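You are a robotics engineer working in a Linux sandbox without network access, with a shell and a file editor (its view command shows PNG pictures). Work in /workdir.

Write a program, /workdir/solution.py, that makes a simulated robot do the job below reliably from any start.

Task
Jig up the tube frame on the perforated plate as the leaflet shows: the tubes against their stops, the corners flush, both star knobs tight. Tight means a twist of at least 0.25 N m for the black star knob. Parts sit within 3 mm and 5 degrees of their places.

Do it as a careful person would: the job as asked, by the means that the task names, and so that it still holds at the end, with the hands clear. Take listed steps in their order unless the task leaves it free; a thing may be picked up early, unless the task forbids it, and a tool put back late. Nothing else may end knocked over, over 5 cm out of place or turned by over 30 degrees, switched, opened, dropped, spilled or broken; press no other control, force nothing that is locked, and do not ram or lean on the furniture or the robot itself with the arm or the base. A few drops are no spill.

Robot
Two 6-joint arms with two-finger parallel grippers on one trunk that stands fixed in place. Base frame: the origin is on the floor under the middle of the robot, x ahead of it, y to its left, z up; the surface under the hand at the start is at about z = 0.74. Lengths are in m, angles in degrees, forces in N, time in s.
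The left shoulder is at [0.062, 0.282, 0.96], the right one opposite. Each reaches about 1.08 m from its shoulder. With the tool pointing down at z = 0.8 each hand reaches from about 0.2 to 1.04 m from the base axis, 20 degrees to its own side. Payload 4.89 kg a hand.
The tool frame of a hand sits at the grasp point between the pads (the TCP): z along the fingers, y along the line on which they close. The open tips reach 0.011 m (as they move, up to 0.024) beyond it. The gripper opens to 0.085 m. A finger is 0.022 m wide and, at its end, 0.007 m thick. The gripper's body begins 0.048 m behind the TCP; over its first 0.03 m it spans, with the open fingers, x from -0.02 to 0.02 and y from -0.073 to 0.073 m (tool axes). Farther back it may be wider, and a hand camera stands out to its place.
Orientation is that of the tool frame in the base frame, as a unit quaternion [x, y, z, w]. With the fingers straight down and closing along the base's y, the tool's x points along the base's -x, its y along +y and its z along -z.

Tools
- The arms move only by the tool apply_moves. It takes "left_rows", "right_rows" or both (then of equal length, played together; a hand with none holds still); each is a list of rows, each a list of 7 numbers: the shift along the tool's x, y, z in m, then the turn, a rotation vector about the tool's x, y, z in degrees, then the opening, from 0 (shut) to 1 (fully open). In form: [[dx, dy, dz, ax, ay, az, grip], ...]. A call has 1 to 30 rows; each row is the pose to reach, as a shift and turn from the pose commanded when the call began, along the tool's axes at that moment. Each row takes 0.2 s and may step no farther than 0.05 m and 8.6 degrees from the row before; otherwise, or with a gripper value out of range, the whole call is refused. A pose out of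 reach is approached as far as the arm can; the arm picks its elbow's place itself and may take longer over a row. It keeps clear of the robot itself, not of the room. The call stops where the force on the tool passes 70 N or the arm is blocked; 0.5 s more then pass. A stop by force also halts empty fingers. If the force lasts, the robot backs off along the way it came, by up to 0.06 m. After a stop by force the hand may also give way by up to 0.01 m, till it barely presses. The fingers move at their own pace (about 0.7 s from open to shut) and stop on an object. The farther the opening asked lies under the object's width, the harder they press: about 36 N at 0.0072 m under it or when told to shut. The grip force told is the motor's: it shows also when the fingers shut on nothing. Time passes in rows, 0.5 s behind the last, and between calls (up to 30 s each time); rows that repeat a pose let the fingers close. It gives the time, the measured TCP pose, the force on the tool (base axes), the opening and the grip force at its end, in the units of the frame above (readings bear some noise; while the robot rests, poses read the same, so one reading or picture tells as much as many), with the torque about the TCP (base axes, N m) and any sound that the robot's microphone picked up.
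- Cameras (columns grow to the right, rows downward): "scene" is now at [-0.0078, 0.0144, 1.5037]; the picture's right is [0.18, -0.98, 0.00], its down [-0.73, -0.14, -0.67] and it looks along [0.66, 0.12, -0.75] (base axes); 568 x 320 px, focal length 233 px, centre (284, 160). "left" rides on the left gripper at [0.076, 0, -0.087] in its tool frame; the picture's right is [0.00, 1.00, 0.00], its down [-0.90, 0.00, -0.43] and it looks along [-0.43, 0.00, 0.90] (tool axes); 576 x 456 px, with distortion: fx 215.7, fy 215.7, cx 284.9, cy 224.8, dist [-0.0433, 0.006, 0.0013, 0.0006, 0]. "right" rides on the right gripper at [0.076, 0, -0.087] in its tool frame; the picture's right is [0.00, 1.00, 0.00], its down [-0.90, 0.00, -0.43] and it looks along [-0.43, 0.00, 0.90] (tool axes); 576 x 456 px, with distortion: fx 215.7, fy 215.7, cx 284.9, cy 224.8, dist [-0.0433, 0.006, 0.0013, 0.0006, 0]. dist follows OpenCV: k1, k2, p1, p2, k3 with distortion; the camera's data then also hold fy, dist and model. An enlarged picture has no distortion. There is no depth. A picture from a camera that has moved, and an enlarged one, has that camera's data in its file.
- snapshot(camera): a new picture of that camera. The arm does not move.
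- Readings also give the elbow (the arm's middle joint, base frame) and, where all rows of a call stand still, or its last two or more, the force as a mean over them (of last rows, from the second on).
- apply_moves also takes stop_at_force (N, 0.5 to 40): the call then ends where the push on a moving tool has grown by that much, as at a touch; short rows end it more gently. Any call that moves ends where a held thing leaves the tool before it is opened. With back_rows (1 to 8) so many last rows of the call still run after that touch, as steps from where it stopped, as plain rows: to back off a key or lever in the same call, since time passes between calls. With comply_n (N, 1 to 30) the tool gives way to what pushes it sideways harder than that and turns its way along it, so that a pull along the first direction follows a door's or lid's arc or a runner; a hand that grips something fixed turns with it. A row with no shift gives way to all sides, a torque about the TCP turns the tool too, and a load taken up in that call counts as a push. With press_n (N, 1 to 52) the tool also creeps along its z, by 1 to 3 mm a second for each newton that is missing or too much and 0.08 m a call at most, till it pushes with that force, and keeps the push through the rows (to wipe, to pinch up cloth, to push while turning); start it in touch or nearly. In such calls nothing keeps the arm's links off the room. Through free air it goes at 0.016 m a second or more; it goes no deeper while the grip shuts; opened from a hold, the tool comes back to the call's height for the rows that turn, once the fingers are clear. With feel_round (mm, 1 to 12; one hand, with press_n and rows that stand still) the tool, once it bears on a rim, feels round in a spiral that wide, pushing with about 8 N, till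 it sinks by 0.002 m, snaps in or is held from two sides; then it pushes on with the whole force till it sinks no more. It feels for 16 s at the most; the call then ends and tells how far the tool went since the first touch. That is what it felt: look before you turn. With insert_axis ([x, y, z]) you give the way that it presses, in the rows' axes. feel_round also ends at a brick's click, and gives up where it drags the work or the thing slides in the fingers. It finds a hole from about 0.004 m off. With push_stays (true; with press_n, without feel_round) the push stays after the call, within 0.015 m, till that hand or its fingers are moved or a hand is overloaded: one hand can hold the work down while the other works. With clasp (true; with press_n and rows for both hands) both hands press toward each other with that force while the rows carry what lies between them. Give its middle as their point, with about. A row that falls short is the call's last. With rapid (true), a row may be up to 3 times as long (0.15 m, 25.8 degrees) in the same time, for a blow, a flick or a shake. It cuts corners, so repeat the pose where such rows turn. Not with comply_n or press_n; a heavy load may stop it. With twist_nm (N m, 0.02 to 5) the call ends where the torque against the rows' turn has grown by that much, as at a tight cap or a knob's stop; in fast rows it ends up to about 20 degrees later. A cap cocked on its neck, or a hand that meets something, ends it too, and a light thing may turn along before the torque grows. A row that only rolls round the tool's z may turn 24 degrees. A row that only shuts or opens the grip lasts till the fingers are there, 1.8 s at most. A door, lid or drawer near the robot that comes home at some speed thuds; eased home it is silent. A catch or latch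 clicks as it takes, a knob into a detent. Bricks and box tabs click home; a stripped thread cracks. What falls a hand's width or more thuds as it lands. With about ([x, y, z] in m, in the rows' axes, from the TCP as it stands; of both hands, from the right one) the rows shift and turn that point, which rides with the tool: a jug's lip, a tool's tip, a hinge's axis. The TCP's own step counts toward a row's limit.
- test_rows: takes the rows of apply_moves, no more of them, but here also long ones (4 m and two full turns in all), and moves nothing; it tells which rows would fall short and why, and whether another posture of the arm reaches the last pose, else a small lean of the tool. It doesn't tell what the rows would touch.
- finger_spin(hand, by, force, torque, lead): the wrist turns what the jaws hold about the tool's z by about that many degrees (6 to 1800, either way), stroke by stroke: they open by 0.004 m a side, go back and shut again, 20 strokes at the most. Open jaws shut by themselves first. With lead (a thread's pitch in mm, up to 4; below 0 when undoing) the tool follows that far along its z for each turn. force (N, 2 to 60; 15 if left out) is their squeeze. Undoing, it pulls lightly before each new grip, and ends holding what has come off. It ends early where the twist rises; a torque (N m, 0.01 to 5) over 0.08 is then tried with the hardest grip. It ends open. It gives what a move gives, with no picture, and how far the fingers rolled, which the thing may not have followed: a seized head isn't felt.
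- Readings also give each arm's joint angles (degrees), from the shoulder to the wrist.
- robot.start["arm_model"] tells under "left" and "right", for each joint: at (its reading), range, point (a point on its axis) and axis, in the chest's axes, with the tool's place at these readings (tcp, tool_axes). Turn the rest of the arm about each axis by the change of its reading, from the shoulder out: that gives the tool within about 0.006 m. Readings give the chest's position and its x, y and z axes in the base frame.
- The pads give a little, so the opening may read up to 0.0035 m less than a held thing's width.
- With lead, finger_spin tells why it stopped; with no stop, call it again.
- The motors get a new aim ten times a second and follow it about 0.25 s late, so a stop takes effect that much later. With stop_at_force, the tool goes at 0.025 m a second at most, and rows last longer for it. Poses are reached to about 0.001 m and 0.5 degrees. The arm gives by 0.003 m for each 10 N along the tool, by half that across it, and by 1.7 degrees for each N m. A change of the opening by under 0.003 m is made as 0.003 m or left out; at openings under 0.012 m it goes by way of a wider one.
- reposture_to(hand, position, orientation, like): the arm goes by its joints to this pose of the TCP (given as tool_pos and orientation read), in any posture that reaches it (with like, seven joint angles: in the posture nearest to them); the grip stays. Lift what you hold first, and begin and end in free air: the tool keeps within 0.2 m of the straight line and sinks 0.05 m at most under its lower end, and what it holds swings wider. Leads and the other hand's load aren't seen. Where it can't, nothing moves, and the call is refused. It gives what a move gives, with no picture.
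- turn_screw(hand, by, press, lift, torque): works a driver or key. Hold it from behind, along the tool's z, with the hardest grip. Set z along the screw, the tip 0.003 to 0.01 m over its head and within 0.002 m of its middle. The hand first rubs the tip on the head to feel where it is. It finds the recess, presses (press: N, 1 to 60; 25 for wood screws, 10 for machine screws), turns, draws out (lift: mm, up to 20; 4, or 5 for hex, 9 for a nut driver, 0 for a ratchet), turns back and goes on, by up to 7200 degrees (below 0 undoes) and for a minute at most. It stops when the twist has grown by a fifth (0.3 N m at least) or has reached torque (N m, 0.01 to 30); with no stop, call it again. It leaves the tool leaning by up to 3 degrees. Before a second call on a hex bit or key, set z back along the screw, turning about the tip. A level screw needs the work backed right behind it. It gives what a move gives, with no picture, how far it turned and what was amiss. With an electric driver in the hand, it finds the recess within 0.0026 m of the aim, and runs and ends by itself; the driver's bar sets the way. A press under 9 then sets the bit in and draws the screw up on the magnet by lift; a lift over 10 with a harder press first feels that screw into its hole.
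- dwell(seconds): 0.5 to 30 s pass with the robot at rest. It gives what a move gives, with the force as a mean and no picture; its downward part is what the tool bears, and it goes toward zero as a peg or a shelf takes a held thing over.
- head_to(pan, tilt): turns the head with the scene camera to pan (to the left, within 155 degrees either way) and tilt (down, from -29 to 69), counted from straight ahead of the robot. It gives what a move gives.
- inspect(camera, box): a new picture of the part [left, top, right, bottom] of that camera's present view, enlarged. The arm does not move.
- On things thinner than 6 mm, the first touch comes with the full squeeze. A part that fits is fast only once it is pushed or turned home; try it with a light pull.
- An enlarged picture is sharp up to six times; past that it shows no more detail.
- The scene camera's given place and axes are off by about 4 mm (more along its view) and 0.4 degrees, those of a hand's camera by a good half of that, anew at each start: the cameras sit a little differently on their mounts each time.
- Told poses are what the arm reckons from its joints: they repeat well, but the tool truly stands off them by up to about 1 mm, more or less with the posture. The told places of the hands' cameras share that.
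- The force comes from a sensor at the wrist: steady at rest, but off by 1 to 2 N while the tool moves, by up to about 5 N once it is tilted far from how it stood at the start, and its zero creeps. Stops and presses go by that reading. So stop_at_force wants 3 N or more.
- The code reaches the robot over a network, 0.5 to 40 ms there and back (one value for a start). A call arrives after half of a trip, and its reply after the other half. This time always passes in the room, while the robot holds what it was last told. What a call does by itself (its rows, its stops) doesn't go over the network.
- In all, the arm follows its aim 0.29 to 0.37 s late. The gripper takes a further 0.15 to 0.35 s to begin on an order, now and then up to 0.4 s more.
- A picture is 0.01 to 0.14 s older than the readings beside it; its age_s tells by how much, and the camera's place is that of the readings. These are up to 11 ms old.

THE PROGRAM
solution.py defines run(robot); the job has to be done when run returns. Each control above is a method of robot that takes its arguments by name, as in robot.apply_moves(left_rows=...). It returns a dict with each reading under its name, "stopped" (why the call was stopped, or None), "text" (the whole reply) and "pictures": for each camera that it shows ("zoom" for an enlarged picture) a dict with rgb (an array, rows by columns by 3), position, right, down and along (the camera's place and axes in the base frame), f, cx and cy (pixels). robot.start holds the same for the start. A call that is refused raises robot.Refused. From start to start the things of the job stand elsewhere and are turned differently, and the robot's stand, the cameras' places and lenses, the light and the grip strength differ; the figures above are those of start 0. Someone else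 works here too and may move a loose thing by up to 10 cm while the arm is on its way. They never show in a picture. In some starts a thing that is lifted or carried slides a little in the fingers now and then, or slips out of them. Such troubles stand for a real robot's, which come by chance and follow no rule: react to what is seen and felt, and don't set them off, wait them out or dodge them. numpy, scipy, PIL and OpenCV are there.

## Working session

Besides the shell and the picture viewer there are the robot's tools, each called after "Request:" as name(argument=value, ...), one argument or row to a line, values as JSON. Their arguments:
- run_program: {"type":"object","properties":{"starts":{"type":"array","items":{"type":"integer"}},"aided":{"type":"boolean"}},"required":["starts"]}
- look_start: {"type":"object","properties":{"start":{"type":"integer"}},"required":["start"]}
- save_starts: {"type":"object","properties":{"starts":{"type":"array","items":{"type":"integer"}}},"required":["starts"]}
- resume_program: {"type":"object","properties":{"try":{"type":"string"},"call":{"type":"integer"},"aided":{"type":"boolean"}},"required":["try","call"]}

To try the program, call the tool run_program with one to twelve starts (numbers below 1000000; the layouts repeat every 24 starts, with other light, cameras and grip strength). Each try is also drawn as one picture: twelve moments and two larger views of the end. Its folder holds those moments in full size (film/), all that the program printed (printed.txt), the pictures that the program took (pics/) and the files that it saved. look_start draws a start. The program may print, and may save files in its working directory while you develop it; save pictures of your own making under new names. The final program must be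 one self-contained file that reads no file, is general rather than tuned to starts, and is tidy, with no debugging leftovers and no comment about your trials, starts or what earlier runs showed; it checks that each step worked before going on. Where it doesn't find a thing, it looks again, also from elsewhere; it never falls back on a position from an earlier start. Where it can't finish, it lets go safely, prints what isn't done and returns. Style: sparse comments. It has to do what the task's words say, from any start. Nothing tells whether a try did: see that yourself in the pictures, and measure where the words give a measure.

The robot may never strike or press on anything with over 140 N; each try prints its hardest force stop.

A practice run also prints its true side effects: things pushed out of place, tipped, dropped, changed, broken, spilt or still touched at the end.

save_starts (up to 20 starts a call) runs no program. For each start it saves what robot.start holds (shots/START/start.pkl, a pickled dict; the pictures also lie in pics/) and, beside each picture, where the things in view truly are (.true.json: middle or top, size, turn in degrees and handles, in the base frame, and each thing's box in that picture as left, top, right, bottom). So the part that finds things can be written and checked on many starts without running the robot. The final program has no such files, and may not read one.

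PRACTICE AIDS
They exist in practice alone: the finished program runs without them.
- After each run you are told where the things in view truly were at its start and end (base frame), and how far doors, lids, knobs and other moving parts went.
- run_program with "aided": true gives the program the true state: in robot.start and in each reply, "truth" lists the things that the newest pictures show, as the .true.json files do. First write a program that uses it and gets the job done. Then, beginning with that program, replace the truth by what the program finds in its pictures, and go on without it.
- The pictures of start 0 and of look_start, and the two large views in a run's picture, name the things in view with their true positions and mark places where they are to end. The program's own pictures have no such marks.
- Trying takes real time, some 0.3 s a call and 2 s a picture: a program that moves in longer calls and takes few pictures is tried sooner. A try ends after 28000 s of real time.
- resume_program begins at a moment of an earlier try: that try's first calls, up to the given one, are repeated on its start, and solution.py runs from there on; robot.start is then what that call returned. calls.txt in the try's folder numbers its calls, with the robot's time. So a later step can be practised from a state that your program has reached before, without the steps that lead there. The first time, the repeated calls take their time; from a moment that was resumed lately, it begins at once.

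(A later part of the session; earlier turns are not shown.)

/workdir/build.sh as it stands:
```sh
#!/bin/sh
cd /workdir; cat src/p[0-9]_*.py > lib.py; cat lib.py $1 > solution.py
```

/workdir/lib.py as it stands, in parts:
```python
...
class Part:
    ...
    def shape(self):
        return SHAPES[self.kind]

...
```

Request:
run_program(
  starts=[18,19,20,21,22,23],
)

```text
start 18: the program ran to its end; ended at 911 s after 518 calls; force stops 0; side effects: none; picture: runs/034_start18/film.png
truly, at the start (base frame, m): silver stop middle [0.511, 0.397, 0.752], turned -90.0 degrees; silver stop middle [0.56, 0.34, 0.76], turned 96.0 degrees; silver stop middle [0.62, 0.43, 0.766], turned -90.0 degrees; silver stop middle [0.62, 0.38, 0.766], turned -90.0 degrees; silver stop middle [0.67, 0.43, 0.766], turned -90.0 degrees; silver stop middle [0.67, 0.38, 0.766], turned -90.0 degrees; brass locating pin middle [0.587, 0.666, 0.764], turned 130.0 degrees; brass locating pin middle [0.862, 0.406, 0.764], turned -121.0 degrees; long square tube middle [0.715, -0.044, 0.752], turned 8.0 degrees; short square tube middle [0.674, -0.264, 0.752], turned 174.0 degrees; orange clamp bar middle [0.607, 0.501, 0.746], turned -96.0 degrees; thrust ring middle [0.999, 0.357, 0.744], turned 109.0 degrees; long square tube middle [0.689, -0.156, 0.752], turned 8.0 degrees; short square tube middle [0.86, -0.167, 0.752], turned 86.0 degrees; orange clamp bar middle [0.604, 0.587, 0.746], turned -98.0 degrees; thrust ring middle [0.839, 0.616, 0.744], turned -68.0 degrees
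truly, at the end (base frame, m): silver stop middle [0.795, 0.05, 0.784], turned -26.0 degrees; silver stop middle [0.595, 0.25, 0.784], turned 146.0 degrees; silver stop middle [0.795, 0.25, 0.784], turned -100.0 degrees; silver stop middle [0.595, 0.05, 0.784], turned -143.0 degrees; silver stop middle [0.695, 0.0, 0.784], turned -146.0 degrees; silver stop middle [0.695, 0.3, 0.784], turned -158.0 degrees; brass locating pin middle [0.745, 0.15, 0.788], turned 78.0 degrees; brass locating pin middle [0.645, 0.15, 0.788], turned -143.0 degrees; long square tube middle [0.62, 0.149, 0.794], turned -90.0 degrees; short square tube middle [0.694, 0.275, 0.794], turned 180.0 degrees; orange clamp bar middle [0.695, 0.25, 0.813], turned -90.0 degrees; thrust ring middle [0.695, 0.05, 0.823], turned 117.0 degrees; long square tube middle [0.77, 0.15, 0.794], turned -90.0 degrees; short square tube middle [0.695, 0.024, 0.794], turned 0.0 degrees; orange clamp bar middle [0.695, 0.049, 0.813], turned -90.0 degrees; thrust ring middle [0.696, 0.25, 0.823], turned -98.0 degrees
the hand fell short; looking again
The frame is jigged up and both knobs are tight.

start 19: the program ran to its end; ended at 990 s after 553 calls; force stops 0; side effects: none; picture: runs/034_start19/film.png
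truly, at the start (base frame, m): silver stop middle [0.413, 0.295, 0.76], turned 146.0 degrees; silver stop middle [0.448, 0.18, 0.76], turned 172.0 degrees; silver stop middle [0.52, 0.28, 0.766], turned -90.0 degrees; silver stop middle [0.52, 0.23, 0.766], turned -90.0 degrees; silver stop middle [0.57, 0.28, 0.766], turned -90.0 degrees; silver stop middle [0.57, 0.23, 0.766], turned -90.0 degrees; brass locating pin middle [0.724, 0.444, 0.764], turned -2.0 degrees; brass locating pin middle [0.757, 0.386, 0.764], turned 60.0 degrees; long square tube middle [0.63, -0.207, 0.752], turned 11.0 degrees; short square tube middle [0.457, -0.46, 0.752], turned -115.0 degrees; orange clamp bar middle [0.53, 0.355, 0.746], turned -91.0 degrees; thrust ring middle [0.434, 0.549, 0.744], turned 33.0 degrees; long square tube middle [0.581, -0.285, 0.752], turned -4.0 degrees; short square tube middle [0.627, -0.356, 0.752], turned 3.0 degrees; orange clamp bar middle [0.537, 0.439, 0.746], turned -85.0 degrees; thrust ring middle [0.675, 0.361, 0.744], turned 155.0 degrees
truly, at the end (base frame, m): silver stop middle [0.695, -0.1, 0.784], turned 123.0 degrees; silver stop middle [0.495, 0.1, 0.784], turned 90.0 degrees; silver stop middle [0.695, 0.1, 0.784], turned -100.0 degrees; silver stop middle [0.495, -0.1, 0.784], turned -114.0 degrees; silver stop middle [0.595, -0.15, 0.784], turned -124.0 degrees; silver stop middle [0.595, 0.15, 0.784], turned -89.0 degrees; brass locating pin middle [0.545, 0.0, 0.788], turned -48.0 degrees; brass locating pin middle [0.645, 0.0, 0.788], turned -13.0 degrees; long square tube middle [0.52, 0.001, 0.794], turned 90.0 degrees; short square tube middle [0.595, 0.125, 0.794], turned 180.0 degrees; orange clamp bar middle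 [0.596, 0.1, 0.813], turned -90.0 degrees; thrust ring middle [0.595, -0.1, 0.823], turned -36.0 degrees; long square tube middle [0.67, 0.0, 0.794], turned 90.0 degrees; short square tube middle [0.594, -0.126, 0.794], turned 0.0 degrees; orange clamp bar middle [0.595, -0.1, 0.813], turned -90.0 degrees; thrust ring middle [0.595, 0.099, 0.823], turned 126.0 degrees
stopped in row 5 (left hand): the held thing left the tool; the commanded pose is now the measured one; looking again
stopped in row 7 (right hand): the held thing left the tool; the commanded pose is now the measured one; looking again
The frame is jigged up and both knobs are tight.

start 20: the program ran to its end; ended at 794 s after 446 calls; force stops 0; side effects: none; picture: runs/034_start20/film.png
truly, at the start (base frame, m): silver stop middle [0.578, 0.304, 0.76], turned 107.0 degrees; silver stop middle [0.575, 0.145, 0.76], turned 12.0 degrees; silver stop middle [0.67, 0.28, 0.766], turned -90.0 degrees; silver stop middle [0.692, 0.191, 0.76], turned 159.0 degrees; silver stop middle [0.72, 0.28, 0.766], turned -90.0 degrees; silver stop middle [0.72, 0.23, 0.766], turned -90.0 degrees; brass locating pin middle [0.656, 0.549, 0.764], turned -178.0 degrees; brass locating pin middle [0.984, 0.363, 0.764], turned -82.0 degrees; long square tube middle [0.754, -0.225, 0.752], turned -2.0 degrees; short square tube middle [0.626, -0.385, 0.752], turned -26.0 degrees; orange clamp bar middle [0.693, 0.357, 0.746], turned -94.0 degrees; thrust ring middle [0.581, 0.213, 0.744], turned 156.0 degrees; long square tube middle [0.757, -0.274, 0.752], turned -2.0 degrees; short square tube middle [0.978, -0.254, 0.752], turned 170.0 degrees; orange clamp bar middle [0.887, 0.558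, 0.746], turned -65.0 degrees; thrust ring middle [0.704, 0.474, 0.744], turned 88.0 degrees
truly, at the end (base frame, m): silver stop middle [0.845, -0.1, 0.784], turned 84.0 degrees; silver stop middle [0.645, 0.1, 0.784], turned 6.0 degrees; silver stop middle [0.845, 0.1, 0.784], turned -103.0 degrees; silver stop middle [0.645, -0.1, 0.784], turned 91.0 degrees; silver stop middle [0.745, -0.15, 0.784], turned -137.0 degrees; silver stop middle [0.745, 0.15, 0.784], turned -124.0 degrees; brass locating pin middle [0.795, 0.0, 0.788], turned 137.0 degrees; brass locating pin middle [0.695, 0.0, 0.788], turned -113.0 degrees; long square tube middle [0.82, 0.001, 0.794], turned 90.0 degrees; short square tube middle [0.746, 0.125, 0.794], turned -1.0 degrees; orange clamp bar middle [0.745, 0.1, 0.813], turned -90.0 degrees; thrust ring middle [0.744, 0.1, 0.823], turned 135.0 degrees; long square tube middle [0.67, 0.001, 0.794], turned 90.0 degrees; short square tube middle [0.745, -0.125, 0.794], turned -180.0 degrees; orange clamp bar middle [0.745, -0.101, 0.813], turned -90.0 degrees; thrust ring middle [0.746, -0.1, 0.823], turned 42.0 degrees
The frame is jigged up and both knobs are tight.

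start 21: the program ran to its end; ended at 751 s after 440 calls; force stops 0; side effects: none; picture: runs/034_start21/film.png
truly, at the start (base frame, m): silver stop middle [0.52, 0.23, 0.766], turned -90.0 degrees; silver stop middle [0.52, 0.18, 0.766], turned -90.0 degrees; silver stop middle [0.57, 0.23, 0.766], turned -90.0 degrees; silver stop middle [0.57, 0.18, 0.766], turned -90.0 degrees; silver stop middle [0.707, 0.324, 0.76], turned 118.0 degrees; silver stop middle [0.62, 0.18, 0.766], turned -90.0 degrees; brass locating pin middle [0.463, 0.058, 0.764], turned 52.0 degrees; brass locating pin middle [0.923, 0.254, 0.764], turned 120.0 degrees; long square tube middle [0.651, -0.272, 0.752], turned 6.0 degrees; short square tube middle [0.573, -0.448, 0.752], turned -23.0 degrees; orange clamp bar middle [0.551, 0.3, 0.746], turned -87.0 degrees; thrust ring middle [0.734, 0.399, 0.744], turned 57.0 degrees; long square tube middle [0.67, -0.342, 0.752], turned 0.0 degrees; short square tube middle [0.837, -0.403, 0.752], turned -164.0 degrees; orange clamp bar middle [0.555, 0.455, 0.746], turned -46.0 degrees; thrust ring middle [0.785, 0.187, 0.744], turned 110.0 degrees
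truly, at the end (base frame, m): silver stop middle [0.745, -0.15, 0.784], turned -103.0 degrees; silver stop middle [0.545, 0.05, 0.784], turned -99.0 degrees; silver stop middle [0.645, -0.2, 0.784], turned -100.0 degrees; silver stop middle [0.545, -0.15, 0.784], turned -103.0 degrees; silver stop middle [0.745, 0.05, 0.784], turned 102.0 degrees; silver stop middle [0.645, 0.1, 0.784], turned -80.0 degrees; brass locating pin middle [0.595, -0.05, 0.788], turned 53.0 degrees; brass locating pin middle [0.695, -0.05, 0.788], turned 90.0 degrees; long square tube middle [0.72, -0.05, 0.794], turned 90.0 degrees; short square tube middle [0.645, -0.176, 0.794], turned 1.0 degrees; orange clamp bar middle [0.645, 0.05, 0.813], turned -90.0 degrees; thrust ring middle [0.645, -0.151, 0.823], turned 12.0 degrees; long square tube middle [0.57, -0.049, 0.794], turned 90.0 degrees; short square tube middle [0.645, 0.075, 0.794], turned -180.0 degrees; orange clamp bar middle [0.645, -0.151, 0.813], turned -90.0 degrees; thrust ring middle [0.645, 0.05, 0.823], turned 96.0 degrees
The frame is jigged up and both knobs are tight.

start 22: the program ran to its end; ended at 854 s after 485 calls; force stops 0; side effects: none; picture: runs/034_start22/film.png
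truly, at the start (base frame, m): silver stop middle [0.505, 0.401, 0.76], turned 103.0 degrees; silver stop middle [0.524, 0.28, 0.76], turned 128.0 degrees; silver stop middle [0.62, 0.33, 0.766], turned -90.0 degrees; silver stop middle [0.62, 0.28, 0.766], turned -90.0 degrees; silver stop middle [0.67, 0.33, 0.766], turned -90.0 degrees; silver stop middle [0.67, 0.28, 0.766], turned -90.0 degrees; brass locating pin middle [0.839, 0.464, 0.764], turned -55.0 degrees; brass locating pin middle [0.828, 0.372, 0.764], turned -174.0 degrees; long square tube middle [0.7, -0.146, 0.752], turned -5.0 degrees; short square tube middle [0.584, -0.301, 0.752], turned -16.0 degrees; orange clamp bar middle [0.625, 0.403, 0.746], turned -96.0 degrees; thrust ring middle [0.852, 0.518, 0.744], turned -38.0 degrees; long square tube middle [0.778, -0.223, 0.752], turned -5.0 degrees; short square tube middle [0.83, -0.302, 0.752], turned 166.0 degrees; orange clamp bar middle [0.597, 0.535, 0.746], turned 66.0 degrees; thrust ring middle [0.736, 0.563, 0.744], turned 80.0 degrees
truly, at the end (base frame, m): silver stop middle [0.795, -0.05, 0.784], turned 76.0 degrees; silver stop middle [0.595, -0.05, 0.784], turned 105.0 degrees; silver stop middle [0.795, 0.15, 0.784], turned -100.0 degrees; silver stop middle [0.595, 0.15, 0.784], turned -76.0 degrees; silver stop middle [0.695, -0.1, 0.784], turned -136.0 degrees; silver stop middle [0.695, 0.2, 0.784], turned -99.0 degrees; brass locating pin middle [0.745, 0.05, 0.788], turned -89.0 degrees; brass locating pin middle [0.645, 0.05, 0.788], turned 156.0 degrees; long square tube middle [0.62, 0.05, 0.794], turned 90.0 degrees; short square tube middle [0.695, 0.175, 0.794], turned 0.0 degrees; orange clamp bar middle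 [0.695, 0.15, 0.813], turned -91.0 degrees; thrust ring middle [0.694, 0.15, 0.823], turned -69.0 degrees; long square tube middle [0.77, 0.051, 0.794], turned 90.0 degrees; short square tube middle [0.695, -0.075, 0.794], turned 180.0 degrees; orange clamp bar middle [0.695, -0.05, 0.813], turned 90.0 degrees; thrust ring middle [0.695, -0.05, 0.823], turned 28.0 degrees
The frame is jigged up and both knobs are tight.

start 23: the program ran to its end; ended at 834 s after 472 calls; force stops 0; side effects: none; picture: runs/034_start23/film.png
truly, at the start (base frame, m): silver stop middle [0.62, 0.38, 0.766], turned -90.0 degrees; silver stop middle [0.62, 0.33, 0.766], turned -90.0 degrees; silver stop middle [0.67, 0.38, 0.766], turned -90.0 degrees; silver stop middle [0.666, 0.293, 0.76], turned -180.0 degrees; silver stop middle [0.849, 0.412, 0.76], turned 172.0 degrees; silver stop middle [0.72, 0.33, 0.766], turned -90.0 degrees; brass locating pin middle [0.607, 0.092, 0.764], turned 147.0 degrees; brass locating pin middle [0.893, 0.3, 0.764], turned 142.0 degrees; long square tube middle [0.742, -0.103, 0.752], turned -179.0 degrees; short square tube middle [0.741, -0.236, 0.752], turned -7.0 degrees; orange clamp bar middle [0.646, 0.446, 0.746], turned -94.0 degrees; thrust ring middle [0.699, 0.589, 0.744], turned 38.0 degrees; long square tube middle [0.71, -0.168, 0.752], turned -1.0 degrees; short square tube middle [0.91, -0.241, 0.752], turned -6.0 degrees; orange clamp bar middle [0.949, 0.525, 0.746], turned 93.0 degrees; thrust ring middle [0.8, 0.665, 0.744], turned -105.0 degrees
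truly, at the end (base frame, m): silver stop middle [0.845, 0.0, 0.784], turned -113.0 degrees; silver stop middle [0.645, 0.2, 0.784], turned -124.0 degrees; silver stop middle [0.745, -0.05, 0.784], turned -145.0 degrees; silver stop middle [0.645, 0.0, 0.784], turned -111.0 degrees; silver stop middle [0.845, 0.2, 0.784], turned 157.0 degrees; silver stop middle [0.745, 0.25, 0.784], turned -124.0 degrees; brass locating pin middle [0.695, 0.1, 0.788], turned 132.0 degrees; brass locating pin middle [0.795, 0.1, 0.788], turned 126.0 degrees; long square tube middle [0.67, 0.099, 0.794], turned 90.0 degrees; short square tube middle [0.744, 0.225, 0.794], turned 0.0 degrees; orange clamp bar middle [0.746, 0.2, 0.813], turned -90.0 degrees; thrust ring middle [0.745, 0.2, 0.823], turned 8.0 degrees; long square tube middle [0.82, 0.099, 0.794], turned -90.0 degrees; short square tube middle [0.746, -0.026, 0.794], turned 1.0 degrees; orange clamp bar middle [0.745, 0.0, 0.813], turned 90.0 degrees; thrust ring middle [0.745, 0.0, 0.823], turned -157.0 degrees
The frame is jigged up and both knobs are tight.
```

View /workdir/runs/034_start18/film.png

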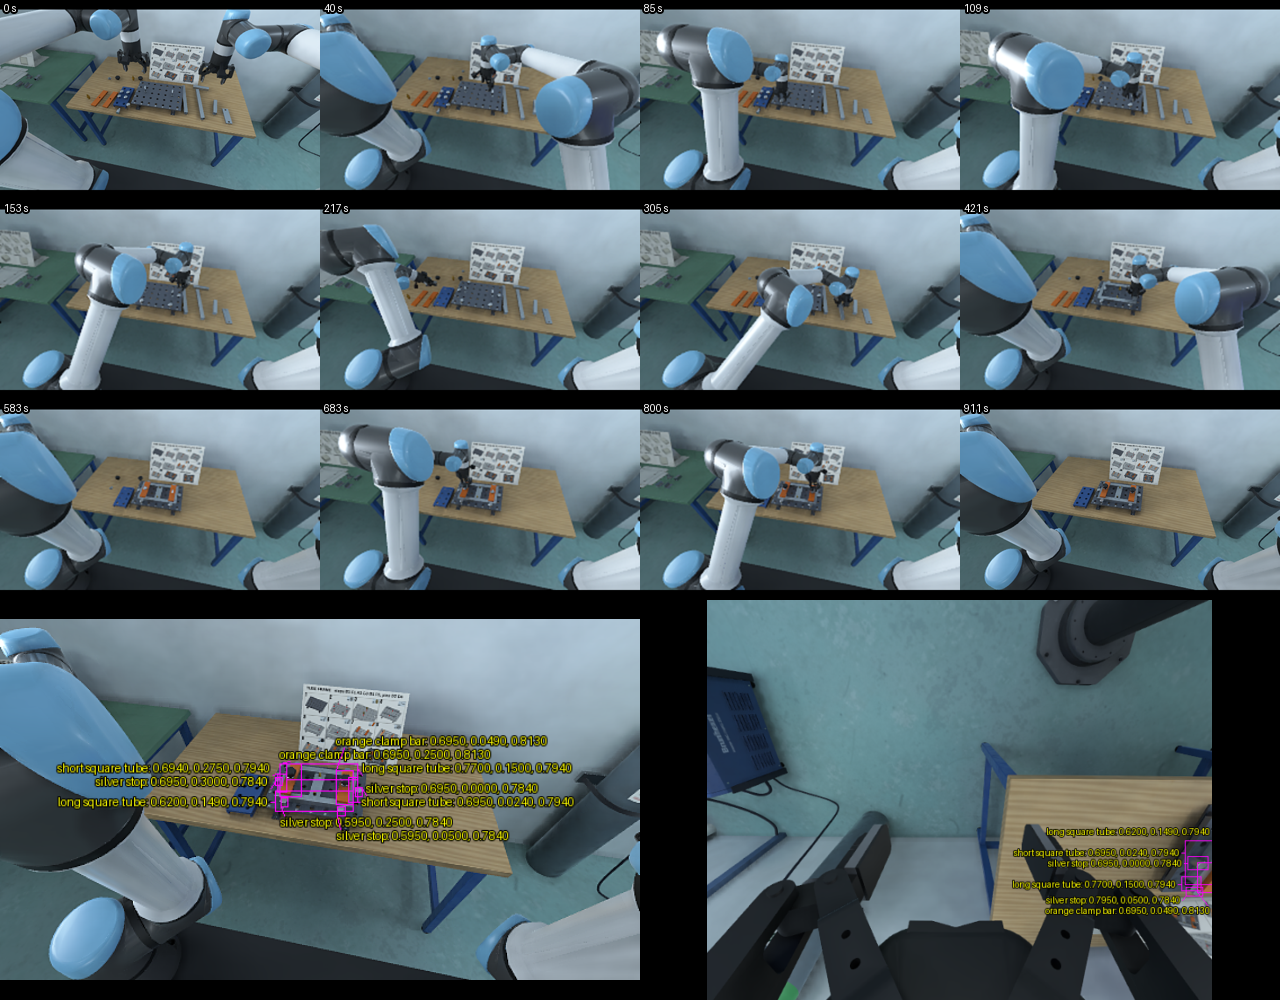

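```bash
cd /workdir; ls runs/034_start18/film; grep -n "" runs/034_start18/calls.txt | sed -n '1,6p' | cut -c1-250; grep -n -i "short\|stopped" runs/034_start18/calls.txt | head
```

```text
00_0s.png
01_40s.png
02_85s.png
03_109s.png
04_153s.png
05_217s.png
06_305s.png
07_421s.png
08_583s.png
09_683s.png
10_800s.png
11_911s.png
1:1 4.3 s apply_moves
2:2 6.5 s apply_moves
3:3 6.6 s inspect
4:4 9.6 s apply_moves
5:5 9.6 s inspect
6:6 13.9 s apply_moves
```

```bash
cd /workdir && cat > ends.py <<'E'
import sys,glob,cv2,numpy as np
rows=[]
for r in sys.argv[1:]:
    z=sorted(glob.glob(f'runs/{r}/pics/*_zoom.png'),key=lambda f:int(f.split('/')[-1].split('_')[0]))
    a=cv2.resize(cv2.imread(z[-1]),(380,300))
    s=cv2.imread(sorted(glob.glob(f'runs/{r}/film/*.png'))[-1]); h,w=s.shape[:2]
    hsv=cv2.cvtColor(s,cv2.COLOR_BGR2HSV); m=(hsv[...,0]>5)&(hsv[...,0]<16)&(hsv[...,1]>170)&(hsv[...,2]>110)
    y,x=np.median(np.argwhere(m),0).astype(int) if m.any() else (h//2,w//2); k=w//11
    c=cv2.resize(s[max(y-k,0):y+k,max(x-k,0):x+k],(300,300),interpolation=cv2.INTER_CUBIC)
    im=np.hstack([a,c]); cv2.putText(im,r,(4,16),0,.6,(255,0,255),2); rows.append(im)
while len(rows)%2: rows.append(rows[0]*0)
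cv2.imwrite('v/ends.png',np.vstack([np.hstack(rows[i:i+2]) for i in range(0,len(rows),2)]))
E
python ends.py 034_start{18,19,20,21,22,23} 2>/dev/null || bash -c 'python ends.py 034_start{18,19,20,21,22,23}'
```

```text
(no output)
```

View /workdir/v/ends.png

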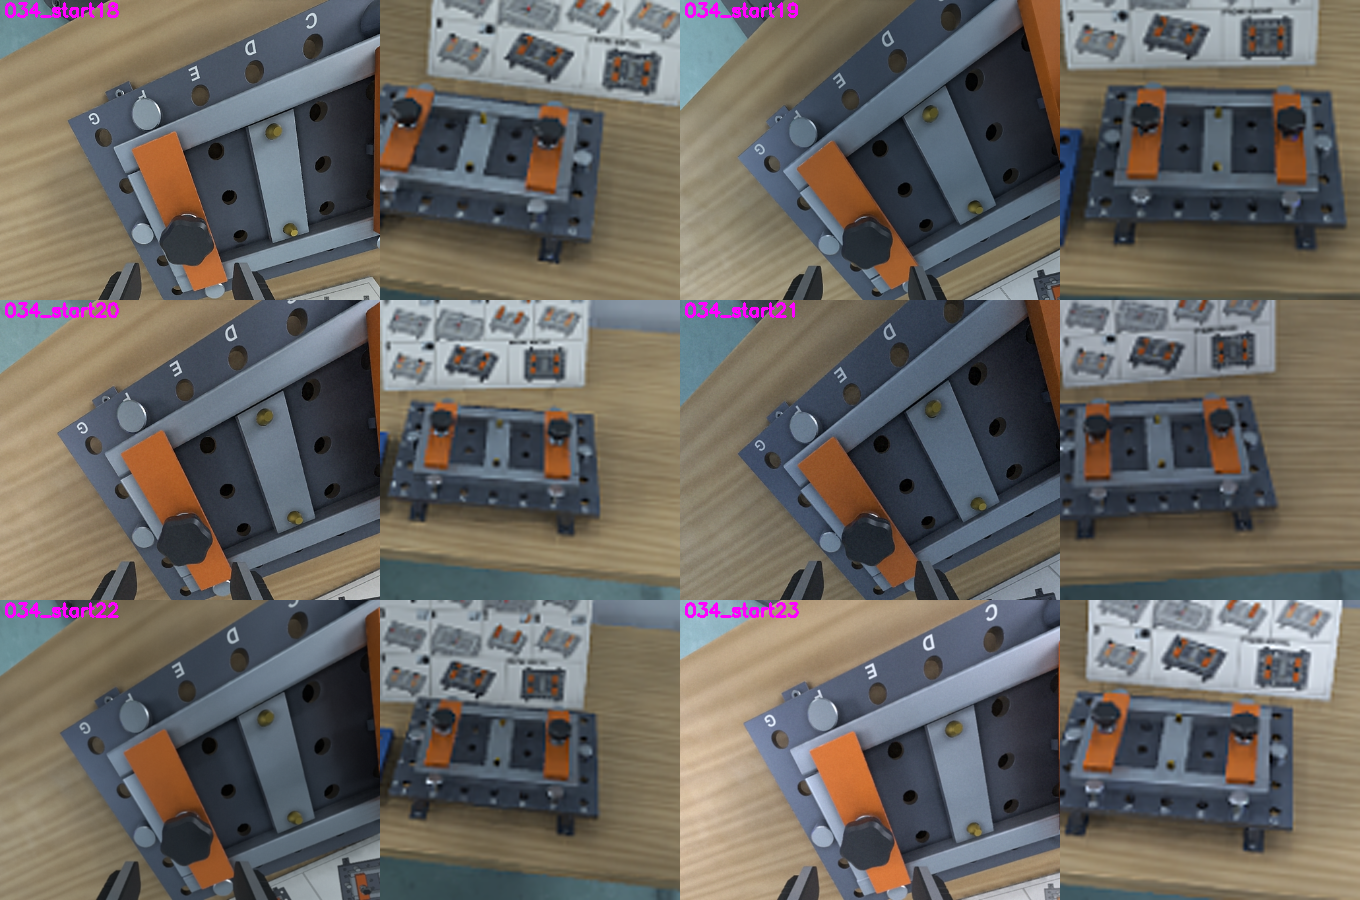

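```bash
cd /workdir && sh build.sh x_debug.py; du -sh runs; df -h /workdir | tail -1
```

```text
5.9G	runs
/dev/vda        252G  7.3G   74G   9% /
```

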